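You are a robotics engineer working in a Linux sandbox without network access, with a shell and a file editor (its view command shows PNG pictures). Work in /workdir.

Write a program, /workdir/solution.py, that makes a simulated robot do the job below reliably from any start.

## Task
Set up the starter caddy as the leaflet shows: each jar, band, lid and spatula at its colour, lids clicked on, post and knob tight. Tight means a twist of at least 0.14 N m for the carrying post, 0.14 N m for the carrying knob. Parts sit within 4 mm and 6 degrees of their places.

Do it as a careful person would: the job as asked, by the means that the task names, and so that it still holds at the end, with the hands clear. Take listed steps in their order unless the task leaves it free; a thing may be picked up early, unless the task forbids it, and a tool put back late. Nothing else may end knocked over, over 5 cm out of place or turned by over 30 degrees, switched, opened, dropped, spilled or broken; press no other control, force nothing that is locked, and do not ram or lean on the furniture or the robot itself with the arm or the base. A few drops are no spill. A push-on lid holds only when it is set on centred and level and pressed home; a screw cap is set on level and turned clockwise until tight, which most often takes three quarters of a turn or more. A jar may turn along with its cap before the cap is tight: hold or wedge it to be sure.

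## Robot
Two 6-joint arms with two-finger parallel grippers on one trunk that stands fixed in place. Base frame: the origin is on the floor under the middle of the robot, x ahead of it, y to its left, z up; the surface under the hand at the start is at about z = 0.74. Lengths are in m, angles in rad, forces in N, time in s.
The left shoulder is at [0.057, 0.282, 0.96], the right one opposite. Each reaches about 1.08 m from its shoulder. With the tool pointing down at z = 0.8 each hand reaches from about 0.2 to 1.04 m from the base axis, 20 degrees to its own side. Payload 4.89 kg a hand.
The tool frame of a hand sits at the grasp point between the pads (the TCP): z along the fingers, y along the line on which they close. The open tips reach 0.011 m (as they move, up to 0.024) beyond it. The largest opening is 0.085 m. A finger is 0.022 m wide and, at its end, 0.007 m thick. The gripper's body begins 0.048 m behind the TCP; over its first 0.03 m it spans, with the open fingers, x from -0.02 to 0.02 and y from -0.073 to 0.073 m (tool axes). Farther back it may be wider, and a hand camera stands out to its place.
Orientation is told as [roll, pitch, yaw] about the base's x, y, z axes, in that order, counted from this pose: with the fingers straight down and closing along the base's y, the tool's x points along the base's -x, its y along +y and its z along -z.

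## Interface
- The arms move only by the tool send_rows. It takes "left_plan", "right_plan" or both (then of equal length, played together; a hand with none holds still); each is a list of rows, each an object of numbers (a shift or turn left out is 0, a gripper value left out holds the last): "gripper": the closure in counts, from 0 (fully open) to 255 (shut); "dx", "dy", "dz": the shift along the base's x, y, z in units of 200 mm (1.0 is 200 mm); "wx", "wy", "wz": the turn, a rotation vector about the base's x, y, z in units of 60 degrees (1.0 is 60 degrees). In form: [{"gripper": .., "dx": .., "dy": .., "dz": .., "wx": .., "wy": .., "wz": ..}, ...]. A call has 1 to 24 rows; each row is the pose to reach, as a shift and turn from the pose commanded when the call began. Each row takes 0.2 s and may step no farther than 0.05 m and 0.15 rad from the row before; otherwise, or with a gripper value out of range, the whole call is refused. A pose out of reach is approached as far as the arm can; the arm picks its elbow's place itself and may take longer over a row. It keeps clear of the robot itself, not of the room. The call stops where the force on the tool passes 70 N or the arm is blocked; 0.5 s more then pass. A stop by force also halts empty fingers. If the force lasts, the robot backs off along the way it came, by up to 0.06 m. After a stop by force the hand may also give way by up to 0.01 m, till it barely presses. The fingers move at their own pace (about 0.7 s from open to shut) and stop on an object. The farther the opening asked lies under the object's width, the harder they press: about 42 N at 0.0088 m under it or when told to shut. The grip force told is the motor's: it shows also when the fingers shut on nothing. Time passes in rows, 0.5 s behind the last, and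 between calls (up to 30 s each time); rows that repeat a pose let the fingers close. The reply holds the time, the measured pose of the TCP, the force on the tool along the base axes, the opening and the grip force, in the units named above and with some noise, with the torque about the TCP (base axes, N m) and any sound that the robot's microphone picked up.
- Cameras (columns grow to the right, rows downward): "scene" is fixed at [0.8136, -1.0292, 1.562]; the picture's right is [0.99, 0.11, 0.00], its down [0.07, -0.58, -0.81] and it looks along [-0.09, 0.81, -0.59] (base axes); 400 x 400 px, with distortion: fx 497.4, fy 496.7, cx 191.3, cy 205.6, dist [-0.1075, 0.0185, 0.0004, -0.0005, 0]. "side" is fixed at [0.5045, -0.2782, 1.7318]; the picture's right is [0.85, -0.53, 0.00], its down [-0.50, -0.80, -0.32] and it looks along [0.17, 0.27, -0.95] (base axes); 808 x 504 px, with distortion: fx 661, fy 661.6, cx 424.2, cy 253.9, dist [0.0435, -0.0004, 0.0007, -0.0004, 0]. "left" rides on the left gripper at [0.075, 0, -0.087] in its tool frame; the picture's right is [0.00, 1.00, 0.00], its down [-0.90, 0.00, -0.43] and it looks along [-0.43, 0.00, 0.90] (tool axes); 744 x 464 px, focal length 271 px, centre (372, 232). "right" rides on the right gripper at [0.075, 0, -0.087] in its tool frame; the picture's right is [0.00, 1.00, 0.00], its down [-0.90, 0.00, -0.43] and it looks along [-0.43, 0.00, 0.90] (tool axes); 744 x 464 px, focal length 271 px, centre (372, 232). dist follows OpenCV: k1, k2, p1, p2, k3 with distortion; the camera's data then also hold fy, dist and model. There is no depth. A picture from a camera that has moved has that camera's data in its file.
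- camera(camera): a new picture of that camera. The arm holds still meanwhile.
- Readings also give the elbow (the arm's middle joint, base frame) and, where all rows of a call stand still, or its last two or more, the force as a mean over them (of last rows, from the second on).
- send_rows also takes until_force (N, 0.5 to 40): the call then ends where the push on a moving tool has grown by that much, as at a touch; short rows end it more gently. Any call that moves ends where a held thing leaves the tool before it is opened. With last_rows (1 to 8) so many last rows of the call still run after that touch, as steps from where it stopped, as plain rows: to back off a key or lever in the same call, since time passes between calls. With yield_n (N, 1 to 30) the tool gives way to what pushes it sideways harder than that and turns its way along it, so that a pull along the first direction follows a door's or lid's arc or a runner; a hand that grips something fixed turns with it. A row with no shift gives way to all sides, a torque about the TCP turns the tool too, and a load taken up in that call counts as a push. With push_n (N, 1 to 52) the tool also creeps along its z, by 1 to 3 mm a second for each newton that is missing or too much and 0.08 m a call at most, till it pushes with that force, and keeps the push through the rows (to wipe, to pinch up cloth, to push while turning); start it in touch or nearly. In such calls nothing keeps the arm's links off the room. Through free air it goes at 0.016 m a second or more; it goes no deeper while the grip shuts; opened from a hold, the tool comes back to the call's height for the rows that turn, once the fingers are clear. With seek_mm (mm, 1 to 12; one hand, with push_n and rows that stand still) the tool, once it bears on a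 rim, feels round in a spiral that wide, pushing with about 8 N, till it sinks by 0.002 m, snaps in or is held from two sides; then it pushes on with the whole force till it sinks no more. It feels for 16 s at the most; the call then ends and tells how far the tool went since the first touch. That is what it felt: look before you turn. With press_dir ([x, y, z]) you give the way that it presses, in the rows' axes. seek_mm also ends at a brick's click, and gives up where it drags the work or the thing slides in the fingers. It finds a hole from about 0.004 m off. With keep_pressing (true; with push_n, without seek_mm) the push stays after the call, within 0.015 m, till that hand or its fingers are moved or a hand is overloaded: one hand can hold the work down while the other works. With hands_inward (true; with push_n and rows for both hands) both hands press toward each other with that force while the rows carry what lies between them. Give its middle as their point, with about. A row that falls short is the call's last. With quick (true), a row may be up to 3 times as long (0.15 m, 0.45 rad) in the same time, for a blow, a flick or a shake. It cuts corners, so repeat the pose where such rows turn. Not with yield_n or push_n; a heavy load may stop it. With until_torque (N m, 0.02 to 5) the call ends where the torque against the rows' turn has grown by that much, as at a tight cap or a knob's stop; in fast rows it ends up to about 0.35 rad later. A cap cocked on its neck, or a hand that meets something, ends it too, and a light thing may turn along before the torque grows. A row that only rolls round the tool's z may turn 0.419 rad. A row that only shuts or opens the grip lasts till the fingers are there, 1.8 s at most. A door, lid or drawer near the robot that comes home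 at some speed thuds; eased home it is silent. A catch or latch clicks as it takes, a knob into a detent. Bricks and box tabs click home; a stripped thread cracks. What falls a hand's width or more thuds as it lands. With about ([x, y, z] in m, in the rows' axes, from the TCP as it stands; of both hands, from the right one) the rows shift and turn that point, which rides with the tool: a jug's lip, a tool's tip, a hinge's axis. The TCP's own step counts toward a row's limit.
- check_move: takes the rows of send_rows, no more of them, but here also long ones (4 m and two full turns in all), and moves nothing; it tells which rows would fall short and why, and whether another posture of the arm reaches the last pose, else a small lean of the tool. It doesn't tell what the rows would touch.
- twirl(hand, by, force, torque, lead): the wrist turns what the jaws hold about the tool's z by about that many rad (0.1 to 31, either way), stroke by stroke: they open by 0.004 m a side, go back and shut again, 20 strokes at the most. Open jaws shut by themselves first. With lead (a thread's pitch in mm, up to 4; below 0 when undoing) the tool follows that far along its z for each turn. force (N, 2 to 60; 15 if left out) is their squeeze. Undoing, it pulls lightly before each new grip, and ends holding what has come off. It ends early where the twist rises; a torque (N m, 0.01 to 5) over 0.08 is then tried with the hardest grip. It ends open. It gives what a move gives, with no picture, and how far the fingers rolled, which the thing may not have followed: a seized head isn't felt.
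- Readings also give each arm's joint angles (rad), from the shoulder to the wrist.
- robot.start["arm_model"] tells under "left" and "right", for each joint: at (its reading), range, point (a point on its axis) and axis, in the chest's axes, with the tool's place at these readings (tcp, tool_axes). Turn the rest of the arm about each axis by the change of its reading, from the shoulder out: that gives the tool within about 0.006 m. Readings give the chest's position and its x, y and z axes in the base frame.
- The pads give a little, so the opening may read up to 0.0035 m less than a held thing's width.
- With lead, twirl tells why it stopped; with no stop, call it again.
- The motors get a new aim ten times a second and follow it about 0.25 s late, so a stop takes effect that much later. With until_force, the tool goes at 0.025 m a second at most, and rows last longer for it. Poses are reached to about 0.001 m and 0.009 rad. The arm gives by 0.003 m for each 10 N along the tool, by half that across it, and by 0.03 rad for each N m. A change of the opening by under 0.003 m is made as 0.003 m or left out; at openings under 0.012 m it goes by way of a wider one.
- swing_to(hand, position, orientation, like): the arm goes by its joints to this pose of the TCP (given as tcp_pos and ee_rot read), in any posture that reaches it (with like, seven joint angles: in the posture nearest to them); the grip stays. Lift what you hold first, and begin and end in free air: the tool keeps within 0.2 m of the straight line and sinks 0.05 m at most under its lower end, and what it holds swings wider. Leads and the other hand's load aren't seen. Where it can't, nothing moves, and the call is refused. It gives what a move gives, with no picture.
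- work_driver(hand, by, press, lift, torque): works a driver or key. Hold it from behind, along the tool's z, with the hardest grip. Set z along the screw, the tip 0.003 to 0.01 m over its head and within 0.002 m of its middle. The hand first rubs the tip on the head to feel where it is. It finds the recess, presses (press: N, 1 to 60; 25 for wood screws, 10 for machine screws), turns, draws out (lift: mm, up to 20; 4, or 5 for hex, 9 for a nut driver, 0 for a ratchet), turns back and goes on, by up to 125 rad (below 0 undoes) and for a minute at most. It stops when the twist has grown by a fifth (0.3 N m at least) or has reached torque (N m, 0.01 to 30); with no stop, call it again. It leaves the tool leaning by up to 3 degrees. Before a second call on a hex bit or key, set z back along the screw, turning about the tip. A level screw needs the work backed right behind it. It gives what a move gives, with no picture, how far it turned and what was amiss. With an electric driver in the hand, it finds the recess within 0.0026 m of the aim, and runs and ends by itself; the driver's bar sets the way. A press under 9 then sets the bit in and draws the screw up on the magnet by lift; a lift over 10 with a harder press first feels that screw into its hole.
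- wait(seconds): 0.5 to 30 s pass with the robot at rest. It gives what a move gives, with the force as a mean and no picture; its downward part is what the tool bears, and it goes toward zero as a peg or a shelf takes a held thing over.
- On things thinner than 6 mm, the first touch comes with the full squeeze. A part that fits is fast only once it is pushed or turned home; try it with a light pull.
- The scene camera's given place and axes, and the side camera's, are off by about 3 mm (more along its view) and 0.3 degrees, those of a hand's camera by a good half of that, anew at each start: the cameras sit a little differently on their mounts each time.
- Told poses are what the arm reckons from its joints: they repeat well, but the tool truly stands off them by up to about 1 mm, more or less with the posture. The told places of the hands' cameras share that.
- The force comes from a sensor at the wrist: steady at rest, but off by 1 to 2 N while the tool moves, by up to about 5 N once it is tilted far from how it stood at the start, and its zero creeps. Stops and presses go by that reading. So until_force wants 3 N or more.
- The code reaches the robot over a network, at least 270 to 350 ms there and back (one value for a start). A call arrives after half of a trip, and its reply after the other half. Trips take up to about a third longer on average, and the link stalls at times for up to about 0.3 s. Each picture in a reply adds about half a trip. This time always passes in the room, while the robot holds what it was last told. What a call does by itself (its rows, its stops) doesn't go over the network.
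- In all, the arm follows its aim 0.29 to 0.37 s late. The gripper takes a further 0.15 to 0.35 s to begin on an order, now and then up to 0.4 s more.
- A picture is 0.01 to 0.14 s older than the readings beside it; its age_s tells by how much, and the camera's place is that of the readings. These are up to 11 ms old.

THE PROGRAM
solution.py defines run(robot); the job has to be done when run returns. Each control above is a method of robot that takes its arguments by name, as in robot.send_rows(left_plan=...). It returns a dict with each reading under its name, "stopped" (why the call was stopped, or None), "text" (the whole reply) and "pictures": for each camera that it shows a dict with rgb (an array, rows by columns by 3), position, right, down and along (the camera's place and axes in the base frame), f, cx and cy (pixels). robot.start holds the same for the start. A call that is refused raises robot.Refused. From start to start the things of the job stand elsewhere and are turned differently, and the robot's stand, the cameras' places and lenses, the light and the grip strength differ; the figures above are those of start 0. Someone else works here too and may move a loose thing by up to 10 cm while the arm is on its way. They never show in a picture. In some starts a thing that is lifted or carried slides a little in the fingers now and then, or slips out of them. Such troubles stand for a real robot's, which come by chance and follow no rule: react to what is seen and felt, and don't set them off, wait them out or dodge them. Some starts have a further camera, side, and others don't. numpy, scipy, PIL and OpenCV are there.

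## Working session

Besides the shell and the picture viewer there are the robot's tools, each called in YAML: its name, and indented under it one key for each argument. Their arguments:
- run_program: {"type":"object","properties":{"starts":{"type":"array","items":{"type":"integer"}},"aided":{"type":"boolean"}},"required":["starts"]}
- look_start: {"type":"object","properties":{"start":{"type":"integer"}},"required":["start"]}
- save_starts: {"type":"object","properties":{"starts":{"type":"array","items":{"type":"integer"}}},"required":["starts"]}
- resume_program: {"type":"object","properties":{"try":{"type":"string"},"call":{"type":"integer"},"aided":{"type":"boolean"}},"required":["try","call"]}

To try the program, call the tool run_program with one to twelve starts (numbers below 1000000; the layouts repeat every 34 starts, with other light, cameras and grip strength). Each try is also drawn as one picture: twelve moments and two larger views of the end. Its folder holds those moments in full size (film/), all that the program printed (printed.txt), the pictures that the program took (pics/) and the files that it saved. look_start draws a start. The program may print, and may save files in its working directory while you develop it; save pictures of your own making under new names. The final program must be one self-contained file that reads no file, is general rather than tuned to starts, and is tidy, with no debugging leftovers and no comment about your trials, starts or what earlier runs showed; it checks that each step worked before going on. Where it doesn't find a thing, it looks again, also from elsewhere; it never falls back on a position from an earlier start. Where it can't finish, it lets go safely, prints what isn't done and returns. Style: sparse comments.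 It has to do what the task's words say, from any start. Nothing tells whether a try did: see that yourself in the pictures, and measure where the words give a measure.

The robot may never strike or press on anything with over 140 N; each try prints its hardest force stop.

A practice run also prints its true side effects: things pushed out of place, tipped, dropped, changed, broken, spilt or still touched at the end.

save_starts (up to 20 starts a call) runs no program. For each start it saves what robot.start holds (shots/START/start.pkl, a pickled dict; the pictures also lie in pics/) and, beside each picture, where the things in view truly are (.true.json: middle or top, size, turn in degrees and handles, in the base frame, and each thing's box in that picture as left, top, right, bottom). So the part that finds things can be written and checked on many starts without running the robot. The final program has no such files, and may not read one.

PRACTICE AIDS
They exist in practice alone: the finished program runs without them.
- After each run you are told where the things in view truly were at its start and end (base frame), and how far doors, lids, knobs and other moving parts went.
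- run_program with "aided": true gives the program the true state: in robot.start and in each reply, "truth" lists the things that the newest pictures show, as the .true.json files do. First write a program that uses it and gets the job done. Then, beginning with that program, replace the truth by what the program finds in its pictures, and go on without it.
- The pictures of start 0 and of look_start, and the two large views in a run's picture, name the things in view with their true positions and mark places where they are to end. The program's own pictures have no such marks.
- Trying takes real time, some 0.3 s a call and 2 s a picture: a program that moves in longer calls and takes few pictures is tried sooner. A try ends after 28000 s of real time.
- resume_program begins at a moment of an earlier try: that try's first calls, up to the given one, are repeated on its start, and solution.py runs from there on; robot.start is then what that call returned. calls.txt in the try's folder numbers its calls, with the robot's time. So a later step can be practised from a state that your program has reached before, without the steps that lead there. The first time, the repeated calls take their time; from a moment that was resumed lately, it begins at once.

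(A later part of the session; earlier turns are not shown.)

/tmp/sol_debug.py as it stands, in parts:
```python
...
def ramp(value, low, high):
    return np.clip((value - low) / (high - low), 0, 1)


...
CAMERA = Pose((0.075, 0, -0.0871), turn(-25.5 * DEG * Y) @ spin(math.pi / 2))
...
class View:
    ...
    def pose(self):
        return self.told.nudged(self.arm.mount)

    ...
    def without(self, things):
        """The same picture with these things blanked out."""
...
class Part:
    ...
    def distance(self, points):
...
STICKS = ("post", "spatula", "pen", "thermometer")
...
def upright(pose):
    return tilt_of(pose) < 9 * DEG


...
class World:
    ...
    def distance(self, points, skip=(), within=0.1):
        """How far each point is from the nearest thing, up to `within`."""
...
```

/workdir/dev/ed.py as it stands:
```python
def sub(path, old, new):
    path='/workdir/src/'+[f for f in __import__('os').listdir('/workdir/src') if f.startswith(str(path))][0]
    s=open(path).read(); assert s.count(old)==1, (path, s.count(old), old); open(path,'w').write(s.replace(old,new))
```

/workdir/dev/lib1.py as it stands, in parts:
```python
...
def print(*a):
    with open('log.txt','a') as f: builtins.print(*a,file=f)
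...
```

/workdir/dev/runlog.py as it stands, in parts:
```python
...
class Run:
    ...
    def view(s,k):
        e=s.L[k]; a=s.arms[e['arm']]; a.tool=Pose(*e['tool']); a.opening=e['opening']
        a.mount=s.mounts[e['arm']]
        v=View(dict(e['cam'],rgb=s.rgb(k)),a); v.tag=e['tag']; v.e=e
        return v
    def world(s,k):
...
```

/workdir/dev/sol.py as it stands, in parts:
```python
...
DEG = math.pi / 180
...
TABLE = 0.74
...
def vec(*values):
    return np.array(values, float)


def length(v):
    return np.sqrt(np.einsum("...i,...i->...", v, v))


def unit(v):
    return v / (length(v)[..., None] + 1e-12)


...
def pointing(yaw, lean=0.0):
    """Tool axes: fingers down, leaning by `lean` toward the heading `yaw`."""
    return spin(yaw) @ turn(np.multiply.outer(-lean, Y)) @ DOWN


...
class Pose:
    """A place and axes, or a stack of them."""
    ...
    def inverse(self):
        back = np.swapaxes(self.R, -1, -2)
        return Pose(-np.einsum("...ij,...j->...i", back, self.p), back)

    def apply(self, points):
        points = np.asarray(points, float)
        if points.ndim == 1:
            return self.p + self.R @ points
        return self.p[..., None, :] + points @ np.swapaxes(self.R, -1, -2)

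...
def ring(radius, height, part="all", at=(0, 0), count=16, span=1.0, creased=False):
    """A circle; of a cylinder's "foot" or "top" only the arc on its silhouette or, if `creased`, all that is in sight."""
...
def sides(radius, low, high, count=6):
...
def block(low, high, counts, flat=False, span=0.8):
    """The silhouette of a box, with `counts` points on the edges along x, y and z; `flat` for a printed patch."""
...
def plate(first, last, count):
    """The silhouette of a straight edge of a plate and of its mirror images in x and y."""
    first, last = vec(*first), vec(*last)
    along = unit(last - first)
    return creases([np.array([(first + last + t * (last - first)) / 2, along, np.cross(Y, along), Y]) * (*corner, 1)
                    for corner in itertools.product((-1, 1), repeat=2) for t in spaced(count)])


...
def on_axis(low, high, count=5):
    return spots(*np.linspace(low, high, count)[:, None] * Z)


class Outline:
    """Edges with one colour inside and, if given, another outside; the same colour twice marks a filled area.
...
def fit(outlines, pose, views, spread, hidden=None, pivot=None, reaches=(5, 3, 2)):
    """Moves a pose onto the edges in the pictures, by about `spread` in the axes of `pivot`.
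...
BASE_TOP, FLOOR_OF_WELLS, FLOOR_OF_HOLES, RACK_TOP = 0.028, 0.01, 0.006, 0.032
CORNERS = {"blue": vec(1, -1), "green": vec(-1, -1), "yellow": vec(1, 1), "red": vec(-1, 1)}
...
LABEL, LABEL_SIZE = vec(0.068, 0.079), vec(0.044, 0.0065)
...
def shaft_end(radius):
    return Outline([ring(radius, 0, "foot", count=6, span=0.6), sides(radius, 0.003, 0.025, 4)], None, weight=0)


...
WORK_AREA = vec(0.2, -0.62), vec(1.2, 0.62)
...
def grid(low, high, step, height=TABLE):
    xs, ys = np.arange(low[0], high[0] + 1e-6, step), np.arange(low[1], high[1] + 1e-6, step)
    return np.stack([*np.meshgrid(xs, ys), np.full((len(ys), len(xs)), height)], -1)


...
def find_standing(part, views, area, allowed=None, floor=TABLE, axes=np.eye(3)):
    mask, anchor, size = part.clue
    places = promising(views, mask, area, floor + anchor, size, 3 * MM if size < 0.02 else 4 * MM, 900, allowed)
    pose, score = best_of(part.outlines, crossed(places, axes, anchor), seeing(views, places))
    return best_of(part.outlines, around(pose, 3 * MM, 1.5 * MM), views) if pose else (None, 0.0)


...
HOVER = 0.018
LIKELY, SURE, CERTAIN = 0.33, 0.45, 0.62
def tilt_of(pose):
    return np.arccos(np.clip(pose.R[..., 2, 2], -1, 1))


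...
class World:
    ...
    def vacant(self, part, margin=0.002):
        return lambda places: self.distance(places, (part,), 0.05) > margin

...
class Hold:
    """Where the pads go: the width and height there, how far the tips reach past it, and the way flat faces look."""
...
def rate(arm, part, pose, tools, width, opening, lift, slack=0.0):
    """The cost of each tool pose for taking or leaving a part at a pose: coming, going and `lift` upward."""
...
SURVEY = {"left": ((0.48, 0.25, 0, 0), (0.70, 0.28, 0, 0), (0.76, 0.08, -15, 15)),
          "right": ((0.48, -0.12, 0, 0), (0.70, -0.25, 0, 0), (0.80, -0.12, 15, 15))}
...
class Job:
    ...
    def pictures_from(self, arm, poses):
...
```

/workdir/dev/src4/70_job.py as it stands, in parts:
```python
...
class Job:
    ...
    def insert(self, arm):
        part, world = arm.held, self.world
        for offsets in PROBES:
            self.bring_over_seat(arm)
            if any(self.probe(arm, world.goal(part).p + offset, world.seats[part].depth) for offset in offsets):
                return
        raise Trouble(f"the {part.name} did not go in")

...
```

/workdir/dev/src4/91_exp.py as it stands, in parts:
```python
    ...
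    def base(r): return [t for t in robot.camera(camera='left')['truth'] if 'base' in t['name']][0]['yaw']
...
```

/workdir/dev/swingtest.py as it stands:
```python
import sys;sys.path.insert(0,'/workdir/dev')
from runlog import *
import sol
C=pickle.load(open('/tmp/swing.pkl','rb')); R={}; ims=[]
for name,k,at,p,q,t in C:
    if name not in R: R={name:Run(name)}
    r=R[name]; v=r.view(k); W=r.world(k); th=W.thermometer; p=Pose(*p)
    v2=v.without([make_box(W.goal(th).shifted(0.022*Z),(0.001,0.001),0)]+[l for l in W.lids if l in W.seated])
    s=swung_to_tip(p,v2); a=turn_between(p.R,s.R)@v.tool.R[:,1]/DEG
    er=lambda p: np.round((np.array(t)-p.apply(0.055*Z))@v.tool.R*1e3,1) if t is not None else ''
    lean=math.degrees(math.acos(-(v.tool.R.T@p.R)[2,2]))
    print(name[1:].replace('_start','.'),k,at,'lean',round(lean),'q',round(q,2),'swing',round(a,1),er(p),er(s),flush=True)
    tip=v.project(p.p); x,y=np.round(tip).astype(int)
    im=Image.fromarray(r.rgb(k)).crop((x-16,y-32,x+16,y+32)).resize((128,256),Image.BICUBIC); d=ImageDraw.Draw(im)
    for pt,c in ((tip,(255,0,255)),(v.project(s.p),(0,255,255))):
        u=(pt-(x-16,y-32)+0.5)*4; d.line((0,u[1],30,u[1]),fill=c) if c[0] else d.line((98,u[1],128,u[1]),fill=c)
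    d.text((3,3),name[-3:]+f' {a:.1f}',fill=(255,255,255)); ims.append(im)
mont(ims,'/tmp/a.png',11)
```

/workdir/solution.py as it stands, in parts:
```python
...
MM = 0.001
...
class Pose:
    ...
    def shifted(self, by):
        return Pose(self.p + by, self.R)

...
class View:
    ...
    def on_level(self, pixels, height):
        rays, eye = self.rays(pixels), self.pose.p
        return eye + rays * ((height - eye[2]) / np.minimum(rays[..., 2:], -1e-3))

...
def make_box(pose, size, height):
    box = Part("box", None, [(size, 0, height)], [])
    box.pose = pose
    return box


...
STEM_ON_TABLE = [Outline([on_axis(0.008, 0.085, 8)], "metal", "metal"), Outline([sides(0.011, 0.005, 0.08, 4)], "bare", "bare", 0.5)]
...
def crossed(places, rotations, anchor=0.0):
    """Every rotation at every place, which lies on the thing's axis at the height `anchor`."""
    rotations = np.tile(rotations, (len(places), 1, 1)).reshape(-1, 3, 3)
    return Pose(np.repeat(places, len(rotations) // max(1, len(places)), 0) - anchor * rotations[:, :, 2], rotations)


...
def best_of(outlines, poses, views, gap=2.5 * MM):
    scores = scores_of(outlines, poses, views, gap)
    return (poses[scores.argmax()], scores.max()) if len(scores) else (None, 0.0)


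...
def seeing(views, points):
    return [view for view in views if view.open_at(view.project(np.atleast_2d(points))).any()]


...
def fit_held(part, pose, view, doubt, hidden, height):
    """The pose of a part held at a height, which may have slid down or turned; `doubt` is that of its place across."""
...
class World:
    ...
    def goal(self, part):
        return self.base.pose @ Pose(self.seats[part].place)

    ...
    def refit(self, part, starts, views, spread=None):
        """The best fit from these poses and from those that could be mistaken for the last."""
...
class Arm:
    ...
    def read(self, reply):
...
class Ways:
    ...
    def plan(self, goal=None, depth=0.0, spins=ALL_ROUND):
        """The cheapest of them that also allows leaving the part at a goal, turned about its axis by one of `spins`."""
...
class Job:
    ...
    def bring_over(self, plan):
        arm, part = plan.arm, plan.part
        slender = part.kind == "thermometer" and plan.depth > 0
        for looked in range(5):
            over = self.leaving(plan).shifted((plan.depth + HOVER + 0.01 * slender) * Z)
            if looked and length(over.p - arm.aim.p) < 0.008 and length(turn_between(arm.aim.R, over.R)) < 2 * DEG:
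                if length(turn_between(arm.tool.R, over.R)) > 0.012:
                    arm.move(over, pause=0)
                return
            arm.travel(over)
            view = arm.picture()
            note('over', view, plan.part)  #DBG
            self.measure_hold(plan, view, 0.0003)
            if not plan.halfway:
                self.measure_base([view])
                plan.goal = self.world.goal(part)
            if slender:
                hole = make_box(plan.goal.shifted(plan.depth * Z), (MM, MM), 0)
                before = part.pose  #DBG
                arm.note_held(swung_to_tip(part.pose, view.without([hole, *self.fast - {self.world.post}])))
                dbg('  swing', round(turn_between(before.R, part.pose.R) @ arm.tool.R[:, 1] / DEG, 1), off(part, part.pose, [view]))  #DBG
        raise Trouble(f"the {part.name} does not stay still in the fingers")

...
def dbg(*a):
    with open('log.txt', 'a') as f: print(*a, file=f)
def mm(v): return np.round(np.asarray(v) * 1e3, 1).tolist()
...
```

```bash
cd /workdir; cp /tmp/sol_debug.py solution.py; python - <<'E'
import sys; sys.path.insert(0,'dev')
from ed import sub
sub(60,"""    if part.kind == "thermometer":
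        cost += 0.8""","""    if part.kind in STICKS:
        # The camera should see the part's foot while it hangs over the place.
        sight = pose.p + lift * Z + np.multiply.outer(np.linspace(0.1, 1, 16), (tools @ CAMERA).p - pose.p)
        cost += 0.6 * upright(pose) * ramp(arm.world.distance(sight, (part,), 0.01).min(0), 0.01, 0)
    if part.kind == "thermometer":
        cost += 0.8""")
sub(70,"view.without([hole, *filter(self.finished, self.world.lids)])))","view.without([hole, *self.fast - {self.world.post}])))")
E
grep -n "self.fast" src/70_job.py; python build.py; python build.py 90_debug.py
cat /tmp/p1.txt | cut -d'|' -f15-20 | head -34 > /tmp/before.txt
R=($(cat /tmp/runs34.txt)); (python dev/plantest.py all ${R[@]:0:17} > /tmp/q1.txt 2>&1 &); python dev/plantest.py all ${R[@]:17:17} > /tmp/q2.txt 2>&1; sleep 20; cat /tmp/q1.txt /tmp/q2.txt | cut -d'|' -f15-21 > /tmp/after.txt; paste -d'\n' <(cut -d'|' -f15-21 /tmp/p1.txt) /tmp/after.txt | sed 's/ roll-\?[0-9]*//g; s/spa://g' | head -70
```

```text
21:        self.fast, self.reasons, self.dead_ends, self.plan = set(), {}, [], None
163:        thorough = len(views) > 2 and part.kind in STICKS and part not in self.fast
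201:        self.fast.discard(part)
241:                arm.note_held(swung_to_tip(part.pose, view.without([hole, *self.fast - {self.world.post}])))
388:        return part in self.world.seated and (part in self.fast or part.kind not in ("post", "knob", "lid"))
397:            self.fast.add(part)
 r w21 l0 c0.5 | r w21 l0 c0.6 | r w21 l15 c1.1 | r w21 l0 c0.6 | pen:r w14 l0 c0.0 | the:r w36 l30 c6.6
 r w21 l0 c0.6 | r w21 l0 c0.6 | r w21 l15 c1.1 | r w21 l0 c0.8 | pen:r w14 l0 c0.0 | the:r w36 l30 c6.6
 r w21 l15 c1.1 | r w21 l0 c0.6 | r w21 l22 c2.0 | r w21 l7 c0.9 | pen:r w14 l7 c0.4 | the:r w36 l41 c2.8
 r w21 l7 c1.6 | r w21 l0 c0.6 | r w21 l22 c2.0 | r w21 l0 c1.2 | pen:r w14 l0 c0.5 | the:r w36 l41 c2.8
 r w21 l0 c0.6 | r w21 l0 c0.6 | r w6 l0 c0.7 | r w21 l0 c0.6 | pen:r w14 l0 c0.0 | the:r w36 l0 c0.2
 r w21 l0 c0.6 | r w21 l0 c0.6 | r w6 l0 c0.8 | r w21 l0 c0.9 | pen:r w14 l0 c0.0 | the:r w36 l0 c0.2
 r w21 l0 c0.5 | r w21 l0 c0.6 | r w21 l15 c1.2 | r w21 l0 c0.6 | pen:r w14 l0 c0.0 | the:r w5 l116 c9.2 HALF | the:l w36 l34 c2.6
 r w21 l0 c0.6 | r w21 l0 c0.6 | r w21 l15 c1.2 | r w21 l0 c0.8 | pen:r w14 l0 c0.0 | the:r w5 l116 c9.2 HALF | the:l w36 l34 c2.6
 r w21 l7 c0.9 | r w21 l0 c0.6 | r w21 l22 c1.7 | r w21 l0 c0.6 | pen:r w14 l0 c0.0 | the:r w5 l52 c6.7
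 r w21 l0 c1.0 | r w21 l0 c0.6 | r w21 l22 c1.7 | r w21 l0 c0.8 | pen:r w14 l0 c0.0 | the:r w5 l52 c6.7
 r w21 l0 c0.5 | r w21 l0 c0.6 | r w6 l7 c1.0 | r w21 l0 c0.6 | pen:r w14 l0 c0.0 | the:r w5 l52 c6.6
 r w21 l0 c0.6 | r w21 l0 c0.6 | r w21 l15 c1.1 | r w21 l0 c0.8 | pen:r w14 l0 c0.0 | the:r w5 l52 c6.6
 r w21 l0 c0.5 | r w21 l0 c0.7 | r w21 l0 c0.5 | r w21 l15 c1.4 | pen:r w14 l7 c0.4 | the:r w36 l0 c0.3
 r w21 l0 c0.6 | r w21 l0 c0.7 | r w6 l0 c0.7 | r w21 l15 c2.0 | pen:r w14 l0 c0.5 | the:r w36 l0 c0.3
 r w21 l0 c0.7 | r w21 l0 c0.8 | r w6 l15 c1.0 | r w21 l0 c0.8 | pen:r w14 l0 c0.0 | the:r w5 l98 c11.5 HALF | the:l w36 l41 c2.4
 r w21 l0 c0.8 | r w21 l0 c0.8 | r w6 l15 c1.0 | r w21 l0 c1.0 | pen:r w14 l0 c0.0 | the:r w5 l98 c11.5 HALF | the:l w36 l41 c2.4
 r w21 l0 c0.8 | r w21 l0 c0.6 | r w21 l22 c1.5 | r w21 l0 c0.6 | pen:r w14 l0 c0.0 | the:r w36 l7 c0.7
 r w21 l0 c0.9 | r w21 l0 c0.6 | r w21 l22 c2.1 | r w21 l0 c0.8 | pen:r w14 l0 c0.0 | the:r w36 l7 c0.7
 r w21 l0 c1.0 | r w21 l0 c0.7 | r w21 l15 c1.6 | r w21 l0 c0.7 | pen:r w14 l0 c0.0 | the:r w36 l7 c0.8
 r w21 l0 c1.0 | r w21 l0 c0.7 | r w21 l15 c2.2 | r w21 l0 c1.0 | pen:r w14 l0 c0.0 | the:r w36 l7 c0.8
 r w21 l0 c0.5 | l w21 l0 c0.7 | r w6 l0 c0.2 | l w21 l15 c1.4 | pen:l w14 l7 c0.4 | the:l w36 l41 c4.5
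 r w21 l0 c0.6 | l w21 l0 c0.7 | r w6 l0 c0.2 | l w6 l15 c1.8 | pen:l w14 l0 c0.5 | the:l w36 l41 c4.5
 r w21 l0 c0.7 | l w21 l15 c1.3 | r w6 l0 c0.4 | r w21 l0 c1.2 | pen:r w14 l0 c0.1 | the:r w36 l0 c0.4
 r w21 l0 c0.8 | l w21 l15 c1.3 | r w6 l0 c0.4 | r w21 l0 c1.4 | pen:r w14 l0 c0.1 | the:r w36 l0 c0.5
 r w21 l7 c1.0 | r w21 l0 c0.6 | r w21 l22 c1.7 | r w21 l0 c0.6 | pen:r w14 l0 c0.0 | the:r w36 l15 c0.7
 r w21 l0 c1.1 | r w21 l0 c0.6 | r w21 l22 c2.3 | r w21 l0 c0.8 | pen:r w14 l0 c0.0 | the:r w36 l15 c0.7
 r w21 l15 c1.1 | r w21 l0 c0.6 | l w6 l30 c1.7 | r w21 l7 c0.9 | pen:r w14 l7 c0.4 | the:r w36 l52 c2.9
 r w21 l7 c1.5 | r w21 l0 c0.6 | r w21 l22 c1.9 | r w21 l0 c1.3 | pen:l w14 l15 c0.8 | the:r w36 l52 c2.9
 r w21 l0 c0.6 | r w21 l0 c0.6 | r w6 l0 c0.2 | r w21 l0 c0.6 | pen:r w14 l0 c0.0 | the:r w36 l45 c5.1
 r w21 l0 c0.6 | r w21 l0 c0.6 | r w6 l0 c0.3 | r w21 l0 c0.8 | pen:r w14 l0 c0.0 | the:r w36 l45 c5.1
 r w21 l7 c1.1 | r w21 l0 c0.5 | r w21 l22 c1.9 | r w21 l0 c0.7 | pen:r w14 l0 c0.0 | the:r w36 l45 c5.3
 r w21 l7 c1.5 | r w21 l0 c0.5 | r w21 l22 c1.9 | r w21 l0 c0.9 | pen:r w14 l0 c0.0 | the:r w36 l45 c5.3
 r w21 l0 c0.6 | r w21 l0 c0.6 | r w6 l0 c0.1 | r w21 l0 c0.6 | pen:r w14 l0 c0.0 | the:r w5 l109 c10.0 HALF | the:r w36 l45 c2.5
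 r w21 l0 c0.6 | r w21 l0 c0.6 | r w6 l0 c0.2 | r w21 l0 c0.8 | pen:r w14 l0 c0.0 | the:r w5 l109 c10.0 HALF | the:r w36 l45 c2.5
 r w21 l0 c0.6 | r w21 l0 c0.6 | r w6 l0 c0.3 | r w21 l0 c0.6 | pen:r w14 l0 c0.0 | the:r w36 l112 c7.2 HALF | the:r w36 l45 c2.8
 r w21 l0 c0.6 | r w21 l0 c0.6 | r w6 l0 c0.3 | r w21 l0 c0.8 | pen:r w14 l0 c0.0 | the:r w36 l112 c7.2 HALF | the:r w36 l45 c2.8
 r w21 l0 c0.5 | r w21 l0 c0.6 | r w21 l15 c1.3 | r w21 l0 c0.6 | pen:r w14 l0 c0.0 | the:r w36 l7 c0.5
 r w21 l0 c0.6 | r w21 l0 c0.6 | r w21 l15 c1.9 | r w21 l0 c0.8 | pen:r w14 l0 c0.0 | the:r w36 l7 c0.5
 r w21 l0 c0.7 | r w21 l0 c0.6 | r w21 l15 c1.4 | r w21 l0 c0.6 | pen:r w14 l0 c0.0 | the:r w36 l7 c0.5
 r w21 l0 c0.7 | r w21 l0 c0.6 | r w21 l15 c2.0 | r w21 l0 c0.8 | pen:r w14 l0 c0.0 | the:r w36 l7 c0.5
 r w21 l0 c0.8 | r w21 l0 c0.7 | r w6 l0 c0.4 | r w21 l0 c0.7 | pen:r w14 l0 c0.1 | the:l w36 l45 c3.6
 r w21 l0 c0.9 | r w21 l0 c0.7 | r w6 l0 c0.5 | r w21 l0 c1.0 | pen:r w14 l0 c0.1 | the:l w36 l45 c4.1
 r w21 l0 c0.6 | r w21 l0 c0.6 | r w6 l0 c0.8 | r w21 l0 c0.6 | pen:r w14 l0 c0.0 | the:r w36 l0 c0.3
 r w21 l0 c0.6 | r w21 l0 c0.6 | r w6 l0 c0.9 | r w21 l0 c0.8 | pen:r w14 l0 c0.0 | the:r w36 l0 c0.3
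 r w21 l0 c0.5 | r w21 l0 c0.6 | l w6 l15 c0.8 | r w21 l0 c0.6 | pen:r w14 l0 c0.0 | the:r w36 l45 c2.7
 r w21 l0 c0.6 | r w21 l0 c0.6 | r w21 l15 c1.1 | r w21 l0 c0.8 | pen:r w14 l0 c0.0 | the:r w36 l45 c2.7
 r w21 l0 c0.7 | r w21 l0 c0.8 | r w6 l7 c1.0 | r w21 l0 c0.7 | pen:r w14 l0 c0.1 | the:r w36 l109 c8.1 HALF | the:l w36 l41 c2.5
 r w21 l0 c0.8 | r w21 l0 c0.8 | r w6 l7 c1.0 | r w21 l0 c1.0 | pen:r w14 l0 c0.1 | the:r w36 l109 c8.1 HALF | the:l w36 l41 c2.5
 r w21 l7 c1.0 | r w21 l0 c0.6 | r w21 l22 c1.7 | r w21 l0 c0.6 | pen:r w14 l0 c0.0 | the:r w36 l45 c2.7
 r w21 l0 c1.1 | r w21 l0 c0.6 | r w21 l22 c1.7 | r w21 l0 c0.8 | pen:r w14 l0 c0.0 | the:r w36 l45 c2.7
 r w21 l0 c0.5 | r w21 l0 c0.6 | l w6 l15 c1.1 | r w21 l0 c0.6 | pen:r w14 l0 c0.0 | the:l w36 l52 c3.8
 r w21 l0 c0.6 | r w21 l0 c0.6 | r w21 l15 c1.1 | r w21 l0 c0.8 | pen:r w14 l0 c0.0 | the:l w36 l52 c3.9
 r w21 l0 c0.5 | r w21 l0 c0.6 | r w6 l0 c0.1 | r w21 l0 c0.6 | pen:r w14 l0 c0.0 | the:r w36 l79 c6.2 HALF | the:r w36 l52 c3.1
 r w21 l0 c0.6 | r w21 l0 c0.6 | r w6 l0 c0.2 | r w21 l0 c0.9 | pen:r w14 l0 c0.0 | the:r w36 l79 c6.2 HALF | the:r w36 l52 c3.1
 r w21 l0 c0.6 | r w21 l0 c0.6 | r w6 l0 c0.4 | r w21 l0 c0.6 | pen:r w14 l0 c0.0 | the:r w36 l0 c0.3
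 r w21 l0 c0.7 | r w21 l0 c0.6 | r w6 l0 c0.4 | r w21 l0 c0.8 | pen:r w14 l0 c0.0 | the:r w36 l0 c0.3
 r w21 l0 c0.6 | r w21 l0 c0.6 | r w6 l15 c1.3 | r w21 l0 c0.6 | pen:r w14 l0 c0.0 | the:r w36 l52 c4.0
 r w21 l0 c0.7 | r w21 l0 c0.6 | r w21 l15 c1.3 | r w21 l0 c0.8 | pen:r w14 l0 c0.0 | the:r w36 l52 c4.0
 r w21 l0 c0.5 | r w21 l0 c0.9 | r w6 l0 c0.2 | r w21 l22 c1.6 | pen:r w14 l7 c0.6 | the:l w36 l49 c4.0
 r w21 l0 c0.6 | r w21 l0 c0.9 | r w6 l0 c0.2 | r w21 l22 c2.2 | pen:r w14 l7 c1.0 | the:l w36 l49 c4.0
 r w21 l0 c0.6 | r w21 l0 c0.6 | r w6 l0 c0.4 | r w21 l0 c0.6 | pen:r w14 l0 c0.0 | the:r w36 l75 c6.8 HALF | the:r w36 l45 c2.5
 r w21 l0 c0.6 | r w21 l0 c0.6 | r w6 l0 c0.5 | r w21 l0 c0.8 | pen:r w14 l0 c0.0 | the:r w36 l75 c6.8 HALF | the:r w36 l45 c2.5
 r w21 l0 c1.0 | r w21 l0 c0.7 | l w6 l15 c1.1 | r w21 l0 c0.7 | pen:r w14 l0 c0.1 | the:r w36 l45 c3.1
 r w21 l0 c1.1 | r w21 l0 c0.7 | l w6 l15 c1.1 | r w21 l0 c1.0 | pen:r w14 l0 c0.1 | the:r w36 l38 c3.2
 l w6 l15 c2.6 | r w21 l0 c0.8 | l w6 l22 c1.9 | r w21 l7 c1.2 | pen:r w14 l0 c0.1 | the:l w36 l82 c5.1 HALF | the:l w36 l45 c3.0
 l w6 l15 c2.9 | r w21 l0 c0.8 | l w6 l22 c1.9 | r w21 l0 c1.6 | pen:r w14 l0 c0.1 | the:l w36 l82 c5.3 HALF | the:l w36 l38 c3.2
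 r w21 l7 c1.7 | r w21 l0 c0.7 | r w6 l15 c0.9 | r w21 l0 c0.7 | pen:r w14 l0 c0.1 | the:r w36 l0 c0.5
 r w21 l-7 c2.0 | r w21 l0 c0.7 | r w6 l7 c1.2 | r w21 l0 c1.0 | pen:r w14 l0 c0.1 | the:r w36 l0 c0.5
```

```bash
cd /workdir; python - <<'E'
import sys; sys.path.insert(0,'dev')
from ed import sub
sub(70,"""                hole = make_box(plan.goal.shifted(plan.depth * Z), (MM, MM), 0)
""","""                hole = make_box(plan.goal.shifted(plan.depth * Z), (MM, MM), 0)
                tops = filter(self.finished, [self.world.knob, *self.world.lids])
""")
sub(70,"view.without([hole, *self.fast - {self.world.post}])))","view.without([hole, *tops])))")
E
python build.py; python build.py final; cat build.py; wc solution.py; grep -n "DBG\|dbg\|note(\|traceback\|mm(\|said(" solution.py; python -m pyflakes solution.py; cat src/25_outline.py; python - <<'E'
import ast,re,collections
s=open('solution.py').read(); t=ast.parse(s)
names=collections.Counter(re.findall(r'\w+',s))
for n in ast.walk(t):
    if isinstance(n,(ast.FunctionDef,ast.ClassDef)) and names[n.name]<2 and not n.name.startswith('__'): print('unused',n.name)
    if isinstance(n,ast.Name) and isinstance(n.ctx,ast.Store) and names[n.id]<2: print('unused var',n.id)
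    if isinstance(n,ast.FunctionDef):
        st={m.id for m in ast.walk(n) if isinstance(m,ast.Name) and isinstance(m.ctx,ast.Store)}|{a.arg for a in n.args.args}
        ld={m.id for m in ast.walk(n) if isinstance(m,ast.Name) and isinstance(m.ctx,ast.Load)}
        if st-ld-{'_','self'}: print(n.name,st-ld-{'_','self'})
print(max(map(len,s.splitlines())), sum(len(l)>130 for l in s.splitlines()))
E
```

```text
import glob,sys
parts=sorted(glob.glob('/workdir/src/[1-8]*.py'))
text=''.join(open(p).read() for p in parts)
clean=''.join(l for l in text.splitlines(True) if '#DBG' not in l)
open('/workdir/dev/sol.py','w').write(text+'\ndef dbg(*a): pass\ndef note(*a): pass\ndef dump(*a): pass\ndef off(*a): pass\ndef mm(v): return np.round(np.asarray(v)*1e3,1).tolist()\n')
if sys.argv[1:]==['final']: open('/workdir/solution.py','w').write(clean)
elif len(sys.argv)>1: open('/workdir/solution.py','w').write(text+''.join(open(f'/workdir/src/{n}').read() for n in sys.argv[1:]))
  2110  12607 105644 solution.py


# ---------------------------------------------------------------- outlines
# A tracer takes the eye in a thing's own frame and gives points on an edge, the edge's direction,
# the way outward and a weight for each point.

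def spaced(count):
    return (np.arange(count) + 0.5) / count * 2 - 1


def radial(angle):
    return np.stack([np.cos(angle), np.sin(angle), np.zeros_like(angle)], -1)


def tangent_angle(eye, radius):
    return np.arccos(np.minimum(1, radius / length(eye[:, None, :2])))


def ring(radius, height, part="all", at=(0, 0), count=16, span=1.0, creased=False):
    """A circle; of a cylinder's "foot" or "top" only the arc on its silhouette or, if `creased`, all that is in sight."""
    centre = vec(*at, height)

    def trace(eye):
        eye = eye - centre
        middle, half = heading(eye)[:, None], np.full((len(eye), 1), math.pi)
        if part != "all":
            near = (eye[:, None, 2] > 0) == (part == "foot")
            half = np.where(near, tangent_angle(eye, radius), math.pi - tangent_angle(eye, radius) * (not creased))
            middle = np.where(near, middle, middle + math.pi)
        out = radial(middle + half * span * spaced(count))
        return centre + radius * out, np.cross(Z, out), out, np.minimum(1, half) * np.ones(count)
    return trace


def sides(radius, low, high, count=6):
    heights = np.tile((low + high + (high - low) * spaced(count)) / 2, 2)

    def trace(eye):
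        half = tangent_angle(eye, radius)
        out = radial(heading(eye)[:, None] + half * np.repeat((-1, 1), count))
        return radius * out + heights[:, None] * Z, Z + 0 * out, out, np.minimum(1, half) * np.ones(2 * count)
    return trace


def barrel(profile, count=24):
    """The silhouette of a convex solid of revolution with (radius, height) rows."""
    radii, heights = np.array(profile).T
    angles = math.pi * spaced(count)[:, None]

    def trace(eye):
        points = heights.mean() * Z
        sight = unit(points - eye)[:, None]
        first = unit(np.cross(sight, Z + 1e-3 * X))
        out = first * np.cos(angles) + np.cross(sight, first) * np.sin(angles)
        for _ in range(2):
            best = np.argmax(length(out[..., None, :2]) * radii + out[..., 2:] * heights, -1)
            points = radial(heading(out)) * radii[best][..., None] + heights[best][..., None] * Z
            sight = unit(points - eye[:, None])
            out = unit(out - sight * dot(out, sight)[..., None])
        return points, np.cross(out, sight), out, np.ones(out.shape[:2])
    return trace


def creases(rows, flat=False):
    """Rows of a point, its edge's direction and the two faces that meet there; shown where one of them faces the eye."""
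    points, along, first, second = np.array(rows).transpose(1, 0, 2)

    def trace(eye):
        back = eye[:, None] - points
        shown = ((dot(back, first) > 0) != (dot(back, second) > 0)) | flat
        out = (first + second) * (1, 1, not flat)
        return points + 0 * back, along + 0 * back, out + 0 * back, shown * (1.0 if flat else 2.0)
    return trace


def block(low, high, counts, flat=False, span=0.8):
    """The silhouette of a box, with `counts` points on the edges along x, y and z; `flat` for a printed patch."""
    middle, half = (vec(*low) + high) / 2, (vec(*high) - low) / 2
    rows = []
    for axis in range(3):
        along, first, second = np.roll(np.eye(3), -axis, 0)
        for a, b in itertools.product((-1, 1), repeat=2):
            if not flat or a * first[2] + b * second[2] > 0:
                rows += [(middle + half * (along * t * span + a * first + b * second), along, a * first, b * second)
                         for t in spaced(counts[axis])]
    return creases(rows, flat)


def plate(first, last, count):
    """The silhouette of a straight edge of a plate and of its mirror images in x and y."""
    first, last = vec(*first), vec(*last)
    along = unit(last - first)
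    return creases([np.array([(first + last + t * (last - first)) / 2, along, np.cross(Y, along), Y]) * (*corner, 1)
                    for corner in itertools.product((-1, 1), repeat=2) for t in spaced(count)])


def under_dial(tracer, radius=0.019, height=0.104):
    """Leaves out what a disc higher up the axis covers."""
    def trace(eye):
        points, along, out, weight = tracer(eye)
        back = eye[:, None] - points
        share = (height - points[..., 2]) / np.maximum(back[..., 2], 1e-6)
        return points, along, out, weight * (length((points + share[..., None] * back)[..., :2]) > radius)
    return trace


def spots(*points):
    points = np.array(points, float)
    return lambda eye: (points + 0 * eye[:, None], *np.zeros((2, len(eye), len(points), 3)),
                        np.ones((len(eye), len(points))))


def on_axis(low, high, count=5):
    return spots(*np.linspace(low, high, count)[:, None] * Z)


class Outline:
    """Edges with one colour inside and, if given, another outside; the same colour twice marks a filled area.

    The weight counts in searching; only exact outlines count in measuring."""

    def __init__(self, tracers, inside, outside=None, weight=1.0, exact=True):
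        self.tracers, self.inside, self.outside, self.weight = tracers, inside, outside, weight
        self.filled = inside is not None and inside == outside
        self.exact = exact and not self.filled

    def edges(self, poses, eye):
        local = np.atleast_2d(poses.inverse().apply(eye))
        points, along, out, weight = (np.concatenate(a, 1) for a in zip(*(trace(local) for trace in self.tracers)))
        normal = unit(np.cross(along, points - local[:, None]))
        normal *= np.sign(dot(normal, out))[..., None]
        return poses.apply(points), normal @ np.swapaxes(poses.R, -1, -2), weight

    def contrast(self, view, inner, outer):
        if self.inside is None and self.outside is None:
            first, second = view.linear[view.cells(inner)], view.linear[view.cells(outer)]
            return ramp(length(first - second) / length(first + second), 0.03, 0.15)
        first = view.mask_at(self.inside, inner) if self.inside else 1 - view.mask_at(self.outside, inner)
        return first * (view.mask_at(self.outside, outer) if self.outside else 1 - view.mask_at(self.inside, outer))


def likeness(outlines, poses, views, gap=2.5 * MM, hidden=None, unseen=0.13):
    """How well the pictures agree with a thing at each of the poses, from 0 to 1."""
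    score = 0
    for outline in outlines:
        total, seen = 0.15 * unseen, 0.15
        for view in views if outline.weight else ():
            points, normal, weight = outline.edges(poses, view.pose.p)
            inner, outer = view.project(points - gap * normal), view.project(points + gap * normal)
            weight = weight * view.open_at(inner) * view.open_at(outer)
            if hidden:
                weight = weight * ~hidden(points, view.pose.p)
            total = total + (weight * outline.contrast(view, inner, outer)).mean(1)
            seen = seen + weight.mean(1)
        score = score + outline.weight * np.log(total / seen)
    return np.exp(score / sum(outline.weight for outline in outlines))


class Marks:
    """Edges found in one picture within `reach` pixels of where a thing's outlines should lie."""

    def __init__(self, outlines, pose, view, reach, hidden=None):
        self.view, self.expected = view, 0
        found = [np.zeros((0, 7))]
        for outline in outlines:
            if outline.exact:
                points, normal, weight = (a[0] for a in outline.edges(pose, view.pose.p))
                keep = (weight > 0.3) & view.open_at(view.project(points))
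                if hidden and keep.any():
                    keep[keep] = ~hidden(points[keep], view.pose.p)
                if keep.any():
                    self.expected += keep.sum()
                    found.append(self._search(outline, points[keep], normal[keep], reach))
        found = np.vstack(found)
        self.points, self.pixels, self.across = pose.inverse().apply(found[:, :3]), found[:, 3:5], found[:, 5:]

    def _search(self, outline, points, normal, reach):
        view = self.view
        centres, across = view.project(points), unit((normal @ view.pose.R)[:, :2])
        steps = np.arange(-reach - 1.5, reach + 1.6, 0.5)
        line = centres[:, None] + across[:, None] * steps[:, None]
        beside = (across[:, ::-1] * (1, -1))[:, None]
        colour = sum(view.sample(line + k * beside) for k in (-1, 0, 1)) / 3
        strength = length(colour[:, 3:] - colour[:, :-3]) / np.sqrt(np.abs(colour.mean((1, 2)))[:, None] + 0.01)
        steps, line = (steps[3:] + steps[:-3])[1:-1] / 2, (line[:, 3:] + line[:, :-3])[:, 1:-1] / 2
        before, middle, after = strength[:, :-2], strength[:, 1:-1], strength[:, 2:]
        gate = np.maximum(*(outline.contrast(view, line - k * across[:, None], line + k * across[:, None])
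                            for k in (1.3, 2.5)))
        good = (middle >= before) & (middle > after) & (middle > 0.05) & (gate > 0.25) & view.open_at(line)
        merit = good * middle * gate / (1 + (steps / reach) ** 2)
        rows = np.flatnonzero(merit.max(1) > 0)
        best = rows, merit[rows].argmax(1)
        offset = steps[best[1]] + 0.25 * (after - before)[best] / (2 * middle - before - after)[best]
        return np.hstack([points[rows], centres[rows] + across[rows] * offset[:, None], across[rows]])

    def residuals(self, pose, camera=None):
        return dot(self.view.project(pose.apply(self.points), camera) - self.pixels, self.across)


def fit(outlines, pose, views, spread, hidden=None, pivot=None, reaches=(5, 3, 2)):
    """Moves a pose onto the edges in the pictures, by about `spread` in the axes of `pivot`.

    Also gives the share of the outline that was found."""
    pivot, local = (pivot, pivot.inverse() @ pose) if pivot else (pose, Pose(np.zeros(3)))
    x, cameras = np.zeros(6), [view.pose for view in views]

    def residuals(y):
        moved = pivot.nudged(y) @ local
        return np.concatenate([np.zeros(0)] + [m.residuals(moved, camera) for m, camera in zip(marks, cameras)])

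    for reach in reaches:
        marks = [Marks(outlines, pivot.nudged(x) @ local, view, reach, hidden) for view in views]
        x = adjust(residuals, spread, x, reach / 3)
    return pivot.nudged(x) @ local, np.exp(-0.7 * residuals(x) ** 2).sum() / max(12, sum(m.expected for m in marks))


def calibrate(arm, outlines, pose, views):
    """Finds how a hand's camera really sits on its mount, from pictures of the base taken all round."""
    spread = vec(0.02, 0.02, 0, 0, 0, 0.1, 0.002, 0.002, 0.002, 0.004, 0.004, 0.004)
    x = np.concatenate([np.zeros(6), arm.mount])
    for reach in (8, 6, 3, 2, 2):
        marks = [Marks(outlines, pose.nudged(x[:6]), view, reach) for view in views]
        x = adjust(lambda y: np.concatenate([m.residuals(pose.nudged(y[:6]), m.view.told.nudged(y[6:])) for m in marks]),
                   spread, x, reach / 3)
        arm.mount = x[6:]
    return pose.nudged(x[:6])
find_standing {'score'}
unused run
unused on_level
sight {'quality'}
measure_hold {'quality'}
143 15
python3.13: No module named pyflakes
```

```bash
cd /workdir; grep -ln "on_level" dev/*.py src/*.py | tr '\n' ' '; python - <<'E'
import sys; sys.path.insert(0,'dev')
from ed import sub
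sub(20,'''    def on_level(self, pixels, height):
        rays, eye = self.rays(pixels), self.pose.p
        return eye + rays * ((height - eye[2]) / np.minimum(rays[..., 2:], -1e-3))

''','')
sub(35,"    pose, score = best_of(part.outlines, crossed(places, axes, anchor), seeing(views, places))","    pose, _ = best_of(part.outlines, crossed(places, axes, anchor), seeing(views, places))")
sub(70,"pose, quality = world.refit(part, [expected, nearby], views)","pose, _ = world.refit(part, [expected, nearby], views)")
sub(70,"round(merit, 2), round(quality, 2), mm(pose.p - expected.p)","round(merit, 2), round(_, 2), mm(pose.p - expected.p)")
sub(70,"pose, quality = fit_held(","pose, _ = fit_held(")
sub(70,"dbg('  hold', view.index, round(quality, 2)","dbg('  hold', view.index, round(_, 2)")
sub(40,"        lying = part is self.thermometer and","        fallen = part is self.thermometer and")
sub(40,"(STEM_ON_TABLE if lying else [])","(STEM_ON_TABLE if fallen else [])")
E
python build.py final; awk 'length>128 {print FILENAME":"FNR": "$0}' solution.py; grep -n "#" solution.py | grep -v "# ----"
```

```text
dev/sol.py src/20_view.py solution.py:607:     labels = [Outline([block((*(s * LABEL - LABEL_SIZE), BASE_TOP), (*(s * LABEL + LABEL_SIZE), BASE_TOP), (8, 2, 0), flat=True)], colour)
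solution.py:629:     discs = [Outline([ring(0.011, 0, at=(0.101, -0.1045) + s * (0.0195, 0.017), count=8)], colour) for colour, s in CORNERS.items()]
solution.py:640:                 [Outline(sleeve, colour, weight=2), Outline([ring(0.0225, 0.0395, "foot", span=0.8)], None, colour, exact=False),
solution.py:652:                 [Outline(cylinder(0.0274, 0.0004, 0.015), colour, weight=2), Outline([on_axis(0.004, 0.012, 3)], colour, colour)],
solution.py:670:     blade = [plate((0.0075, 0.0024, 0.092), (0.0103, 0.0024, 0.099), 3), plate((0.0108, 0.0024, 0.102), (0.0108, 0.0024, 0.126), 4),
solution.py:674:                  Outline(blade, colour, weight=2), Outline([sides(0.0055, 0.03, 0.086, 8)], None, weight=0.5), shaft_end(0.0055)],
solution.py:697: STEM_ON_TABLE = [Outline([on_axis(0.008, 0.085, 8)], "metal", "metal"), Outline([sides(0.011, 0.005, 0.08, 4)], "bare", "bare", 0.5)]
solution.py:859:     fits = [fit(part.outlines, start, [view], vec(doubt, 0.0005, 0.0003, *rocking + 0.002 * Y), hidden, pads) for start in rocked]
solution.py:862:     guesses = [(down, 0, vec(max(doubt, 0.001), 0.0005, 0.002, *rocking + 0.004 * Y)) for down in (0.002, 0.0045, 0.007, 0.011, 0.015)]
solution.py:1032:         return length(off) < 0.004 and tilt_of(local) < 6 * DEG and (part.kind != "spatula" or abs(local.R[1, 0]) < math.sin(5 * DEG))
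solution.py:1078:         return TABLE + np.maximum(BASE_TOP * (self.base.distance(level) < 0.006), RACK_TOP * (self.rack.distance(level) < 0.006))
solution.py:1232:         feet = [find_standing(part, views, WORK_AREA, self.vacant(part), TABLE + FLOOR_OF_HOLES, turns) for part in self.spatulas]
solution.py:1234:         row = max((feet[length(np.cross(feet - a, unit(b - a))) < 0.01] for a, b in itertools.combinations(feet, 2)), key=len, default=())
solution.py:1242:         places = Pose(middle, axes).apply(grid((-0.004, along.max() - 0.14), (0.004, along.min() + 0.14), 2 * MM, 0).reshape(-1, 3))
solution.py:1256:                          make_box(rack @ Pose((0.16, (first + last) / 2, 0)), (0.102, (last - first) / 2), 0.07)] + [cup] * int(score > LIKELY)
solution.py:1265:             pose, score = find_standing(part, views, WORK_AREA, lambda at: vacant(at) & (self.rack.pose.inverse().apply(at)[:, 0] < 0))
solution.py:1402:         able = (spare > 0.008 - slack) & (spare < 0.55 + slack) & (np.abs(roll) < 2.85 + 20 * slack) & (bend < 1.08 + 15 * slack)
solution.py:1495:          "spatula": [Hold(0.006, 0.117, 0.012, 0.0), Hold(0.021, 0.117, 0.012, math.pi / 2, 0.5), Hold(0.011, 0.06, 0.006, cost=4)],
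solution.py:1556:         """Tool poses at the hold, raised where a pad's corner would meet the floor; the rise, and how far past they still reach."""
solution.py:1574:         cost, rolls = rate(self.arm, self.part, poses, poses @ self.tools[rows], self.hold.width, self.hold.width + 0.01, depth + HOVER)
solution.py:1711:                 views += self.pictures_from(arm, [Pose((x - nearer, y + aside, 1.1), pointing(yaw * DEG + 8 * aside, lean * DEG))
solution.py:1795:         pose, quality = world.refit(part, [part.pose], views, vec(0.001, 0.001, 0.001, 0.02, 0.02, 0.04 * (part.kind == "spatula")))
solution.py:1908:         poses = Pose.stack([Pose(foot + lift - 0.9 * MM * way, align(axes[:, 2], Z + 0.08 * way) @ axes) for way in (across, -across)])
317:# A tracer takes the eye in a thing's own frame and gives points on an edge, the edge's direction,
318:# the way outward and a weight for each point.
543:# Each thing has its origin at its foot and z along its axis.
855:    # A thin part is not held square to the pads: it can rock.
1030:            # It leans as far as its square hole lets it, which is too far only toward a corner.
1191:        # Loose parts may have been knocked aside, so they rule out a place only if they could be taken for this one.
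1301:        # The read position is off by a steady amount from the one that goes with the pictures.
1521:        # The camera should see the part's foot while it hangs over the place.
1821:            # The tips barely reach past the part, so they go on till one of them meets the table.
1828:        # The closing fingers centre the part and square it to the pads.
1889:            # It hangs lower in the fingers than it seemed to.
1906:        # The dial's place is known best from pad to pad, so the lean goes across that line.
```

```bash
cd /workdir; python - <<'E'
import sys; sys.path.insert(0,'dev')
from ed import sub
sub(30,'''    labels = [Outline([block((*(s * LABEL - LABEL_SIZE), BASE_TOP), (*(s * LABEL + LABEL_SIZE), BASE_TOP), (8, 2, 0), flat=True)], colour)
              for colour, s in CORNERS.items()]''','''    patches = {colour: block((*(s * LABEL - LABEL_SIZE), BASE_TOP), (*(s * LABEL + LABEL_SIZE), BASE_TOP), (8, 2, 0), True)
               for colour, s in CORNERS.items()}
    labels = [Outline([patch], colour) for colour, patch in patches.items()]''')
sub(30,'count=8)], colour) for colour, s in CORNERS.items()]','count=8)], colour)\n             for colour, s in CORNERS.items()]')
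sub(30,'''[Outline(sleeve, colour, weight=2), Outline([ring(0.0225''','''[Outline(sleeve, colour, weight=2),
                 Outline([ring(0.0225''')
sub(30,'''weight=2), Outline([on_axis(0.004, 0.012, 3)], colour, colour)],
                (colour, 0.008, 0.04))''','''weight=2),
                 Outline([on_axis(0.004, 0.012, 3)], colour, colour)], (colour, 0.008, 0.04))''')
sub(30,'0.099), 3), plate((0.0108','0.099), 3),\n             plate((0.0108')
sub(30,'''None, weight=0.5), shaft_end(0.0055)],
                (colour, 0.112, 0.008))''','''None, weight=0.5),
                 shaft_end(0.0055)], (colour, 0.112, 0.008))''')
sub(30,'"metal", "metal"), Outline([sides(0.011','"metal", "metal"),\n                 Outline([sides(0.011')
sub(35,'''    fits = [fit(part.outlines, start, [view], vec(doubt, 0.0005, 0.0003, *rocking + 0.002 * Y), hidden, pads) for start in rocked]''','''    spread = vec(doubt, 0.0005, 0.0003, *rocking + 0.002 * Y)
    fits = [fit(part.outlines, start, [view], spread, hidden, pads) for start in rocked]''')
sub(35,' for down in (0.002, 0.0045, 0.007, 0.011, 0.015)]','\n               for down in (0.002, 0.0045, 0.007, 0.011, 0.015)]')
sub(40,'''        return length(off) < 0.004 and tilt_of(local) < 6 * DEG and (part.kind != "spatula" or abs(local.R[1, 0]) < math.sin(5 * DEG))''','''        turned = part.kind == "spatula" and abs(local.R[1, 0]) >= math.sin(5 * DEG)
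        return length(off) < 0.004 and tilt_of(local) < 6 * DEG and not turned''')
sub(40,'''        return TABLE + np.maximum(BASE_TOP * (self.base.distance(level) < 0.006), RACK_TOP * (self.rack.distance(level) < 0.006))''','''        on_base, on_rack = self.base.distance(level) < 0.006, self.rack.distance(level) < 0.006
        return TABLE + np.maximum(BASE_TOP * on_base, RACK_TOP * on_rack)''')
sub(40,'TABLE + FLOOR_OF_HOLES, turns) for part in self.spatulas]','TABLE + FLOOR_OF_HOLES, turns)\n                for part in self.spatulas]')
sub(40,'''        row = max((feet[length(np.cross(feet - a, unit(b - a))) < 0.01] for a, b in itertools.combinations(feet, 2)), key=len, default=())''','''        rows = [feet[length(np.cross(feet - a, unit(b - a))) < 0.01] for a, b in itertools.combinations(feet, 2)]
        row = max(rows, key=len, default=())''')
sub(40,'''        places = Pose(middle, axes).apply(grid((-0.004, along.max() - 0.14), (0.004, along.min() + 0.14), 2 * MM, 0).reshape(-1, 3))''','''        shifts = grid((-0.004, along.max() - 0.14), (0.004, along.min() + 0.14), 2 * MM, 0).reshape(-1, 3)
        places = Pose(middle, axes).apply(shifts)''')
sub(40,''', 0.07)] + [cup] * int(score > LIKELY)
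''',''', 0.07)]
        if level is not None:
            self.scenery.append(cup)
''')
sub(40,'''            pose, score = find_standing(part, views, WORK_AREA, lambda at: vacant(at) & (self.rack.pose.inverse().apply(at)[:, 0] < 0))''','''            pose, score = find_standing(part, views, WORK_AREA,
                                        lambda at: vacant(at) & (self.rack.pose.inverse().apply(at)[:, 0] < 0))''')
sub(50,'''        able = (spare > 0.008 - slack) & (spare < 0.55 + slack) & (np.abs(roll) < 2.85 + 20 * slack) & (bend < 1.08 + 15 * slack)
''','''        able = (spare > 0.008 - slack) & (spare < 0.55 + slack)
        able &= (np.abs(roll) < 2.85 + 20 * slack) & (bend < 1.08 + 15 * slack)
''')
sub(60,'math.pi / 2, 0.5), Hold(0.011, 0.06','math.pi / 2, 0.5),\n                     Hold(0.011, 0.06')
sub(60,'''"""Tool poses at the hold, raised where a pad's corner would meet the floor; the rise, and how far past they still reach."""''','''"""Tool poses at the hold, raised where a pad would meet the floor; the rise, and how far past they reach."""''')
sub(60,'''        cost, rolls = rate(self.arm, self.part, poses, poses @ self.tools[rows], self.hold.width, self.hold.width + 0.01, depth + HOVER)''','''        width = self.hold.width
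        cost, rolls = rate(self.arm, self.part, poses, poses @ self.tools[rows], width, width + 0.01, depth + HOVER)''')
sub(70,'''                views += self.pictures_from(arm, [Pose((x - nearer, y + aside, 1.1), pointing(yaw * DEG + 8 * aside, lean * DEG))
                                                  for x, y, yaw, lean in SURVEY[arm.name]])''','''                poses = [Pose((x - nearer, y + aside, 1.1), pointing(yaw * DEG + 8 * aside, lean * DEG))
                         for x, y, yaw, lean in SURVEY[arm.name]]
                views += self.pictures_from(arm, poses)''')
sub(70,'''        pose, quality = world.refit(part, [part.pose], views, vec(0.001, 0.001, 0.001, 0.02, 0.02, 0.04 * (part.kind == "spatula")))''','''        spread = vec(0.001, 0.001, 0.001, 0.02, 0.02, 0.04 * (part.kind == "spatula"))
        pose, quality = world.refit(part, [part.pose], views, spread)''')
sub(70,'@ axes) for way in (across, -across)])','@ axes)\n                            for way in (across, -across)])')
E
python build.py 90_debug.py; python -c "import ast;ast.parse(open('solution.py').read())"; python dev/swingtest.py | head -3; python dev/plantest.py th 013_start68; awk 'length>128' dev/sol.py | grep -v DBG
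```

```text
19.39 130 0.078 lean 53 q 0.89 swing 2.6 [ 0.1  0.3 -3.2] [-1.2  0.3 -1.4]
19.39 140 0.078 lean 52 q 0.94 swing 1.2 [-0.4  0.4 -0.7] [-1.   0.4  0.1]
19.39 149 0.105 lean 0 q 0.85 swing -0.2 [ 0.4 -0.7  0.2] [ 0.6 -0.7  0.2]
013_start68 9.8 the:r w36 l30 roll-20 c6.6Traceback (most recent call last):
  File "/workdir/dev/swingtest.py", line 12, in <module>
    print(name[1:].replace('_start','.'),k,at,'lean',round(lean),'q',round(q,2),'swing',round(a,1),er(p),er(s),flush=True)
    ~~~~~^^^^^^^^^^^^^^^^^^^^^^^^^^^^^^^^^^^^^^^^^^^^^^^^^^^^^^^^^^^^^^^^^^^^^^^^^^^^^^^^^^^^^^^^^^^^^^^^^^^^^^^^^^^^^^^^^
BrokenPipeError: [Errno 32] Broken pipe
Exception ignored on flushing sys.stdout:
BrokenPipeError: [Errno 32] Broken pipe
```

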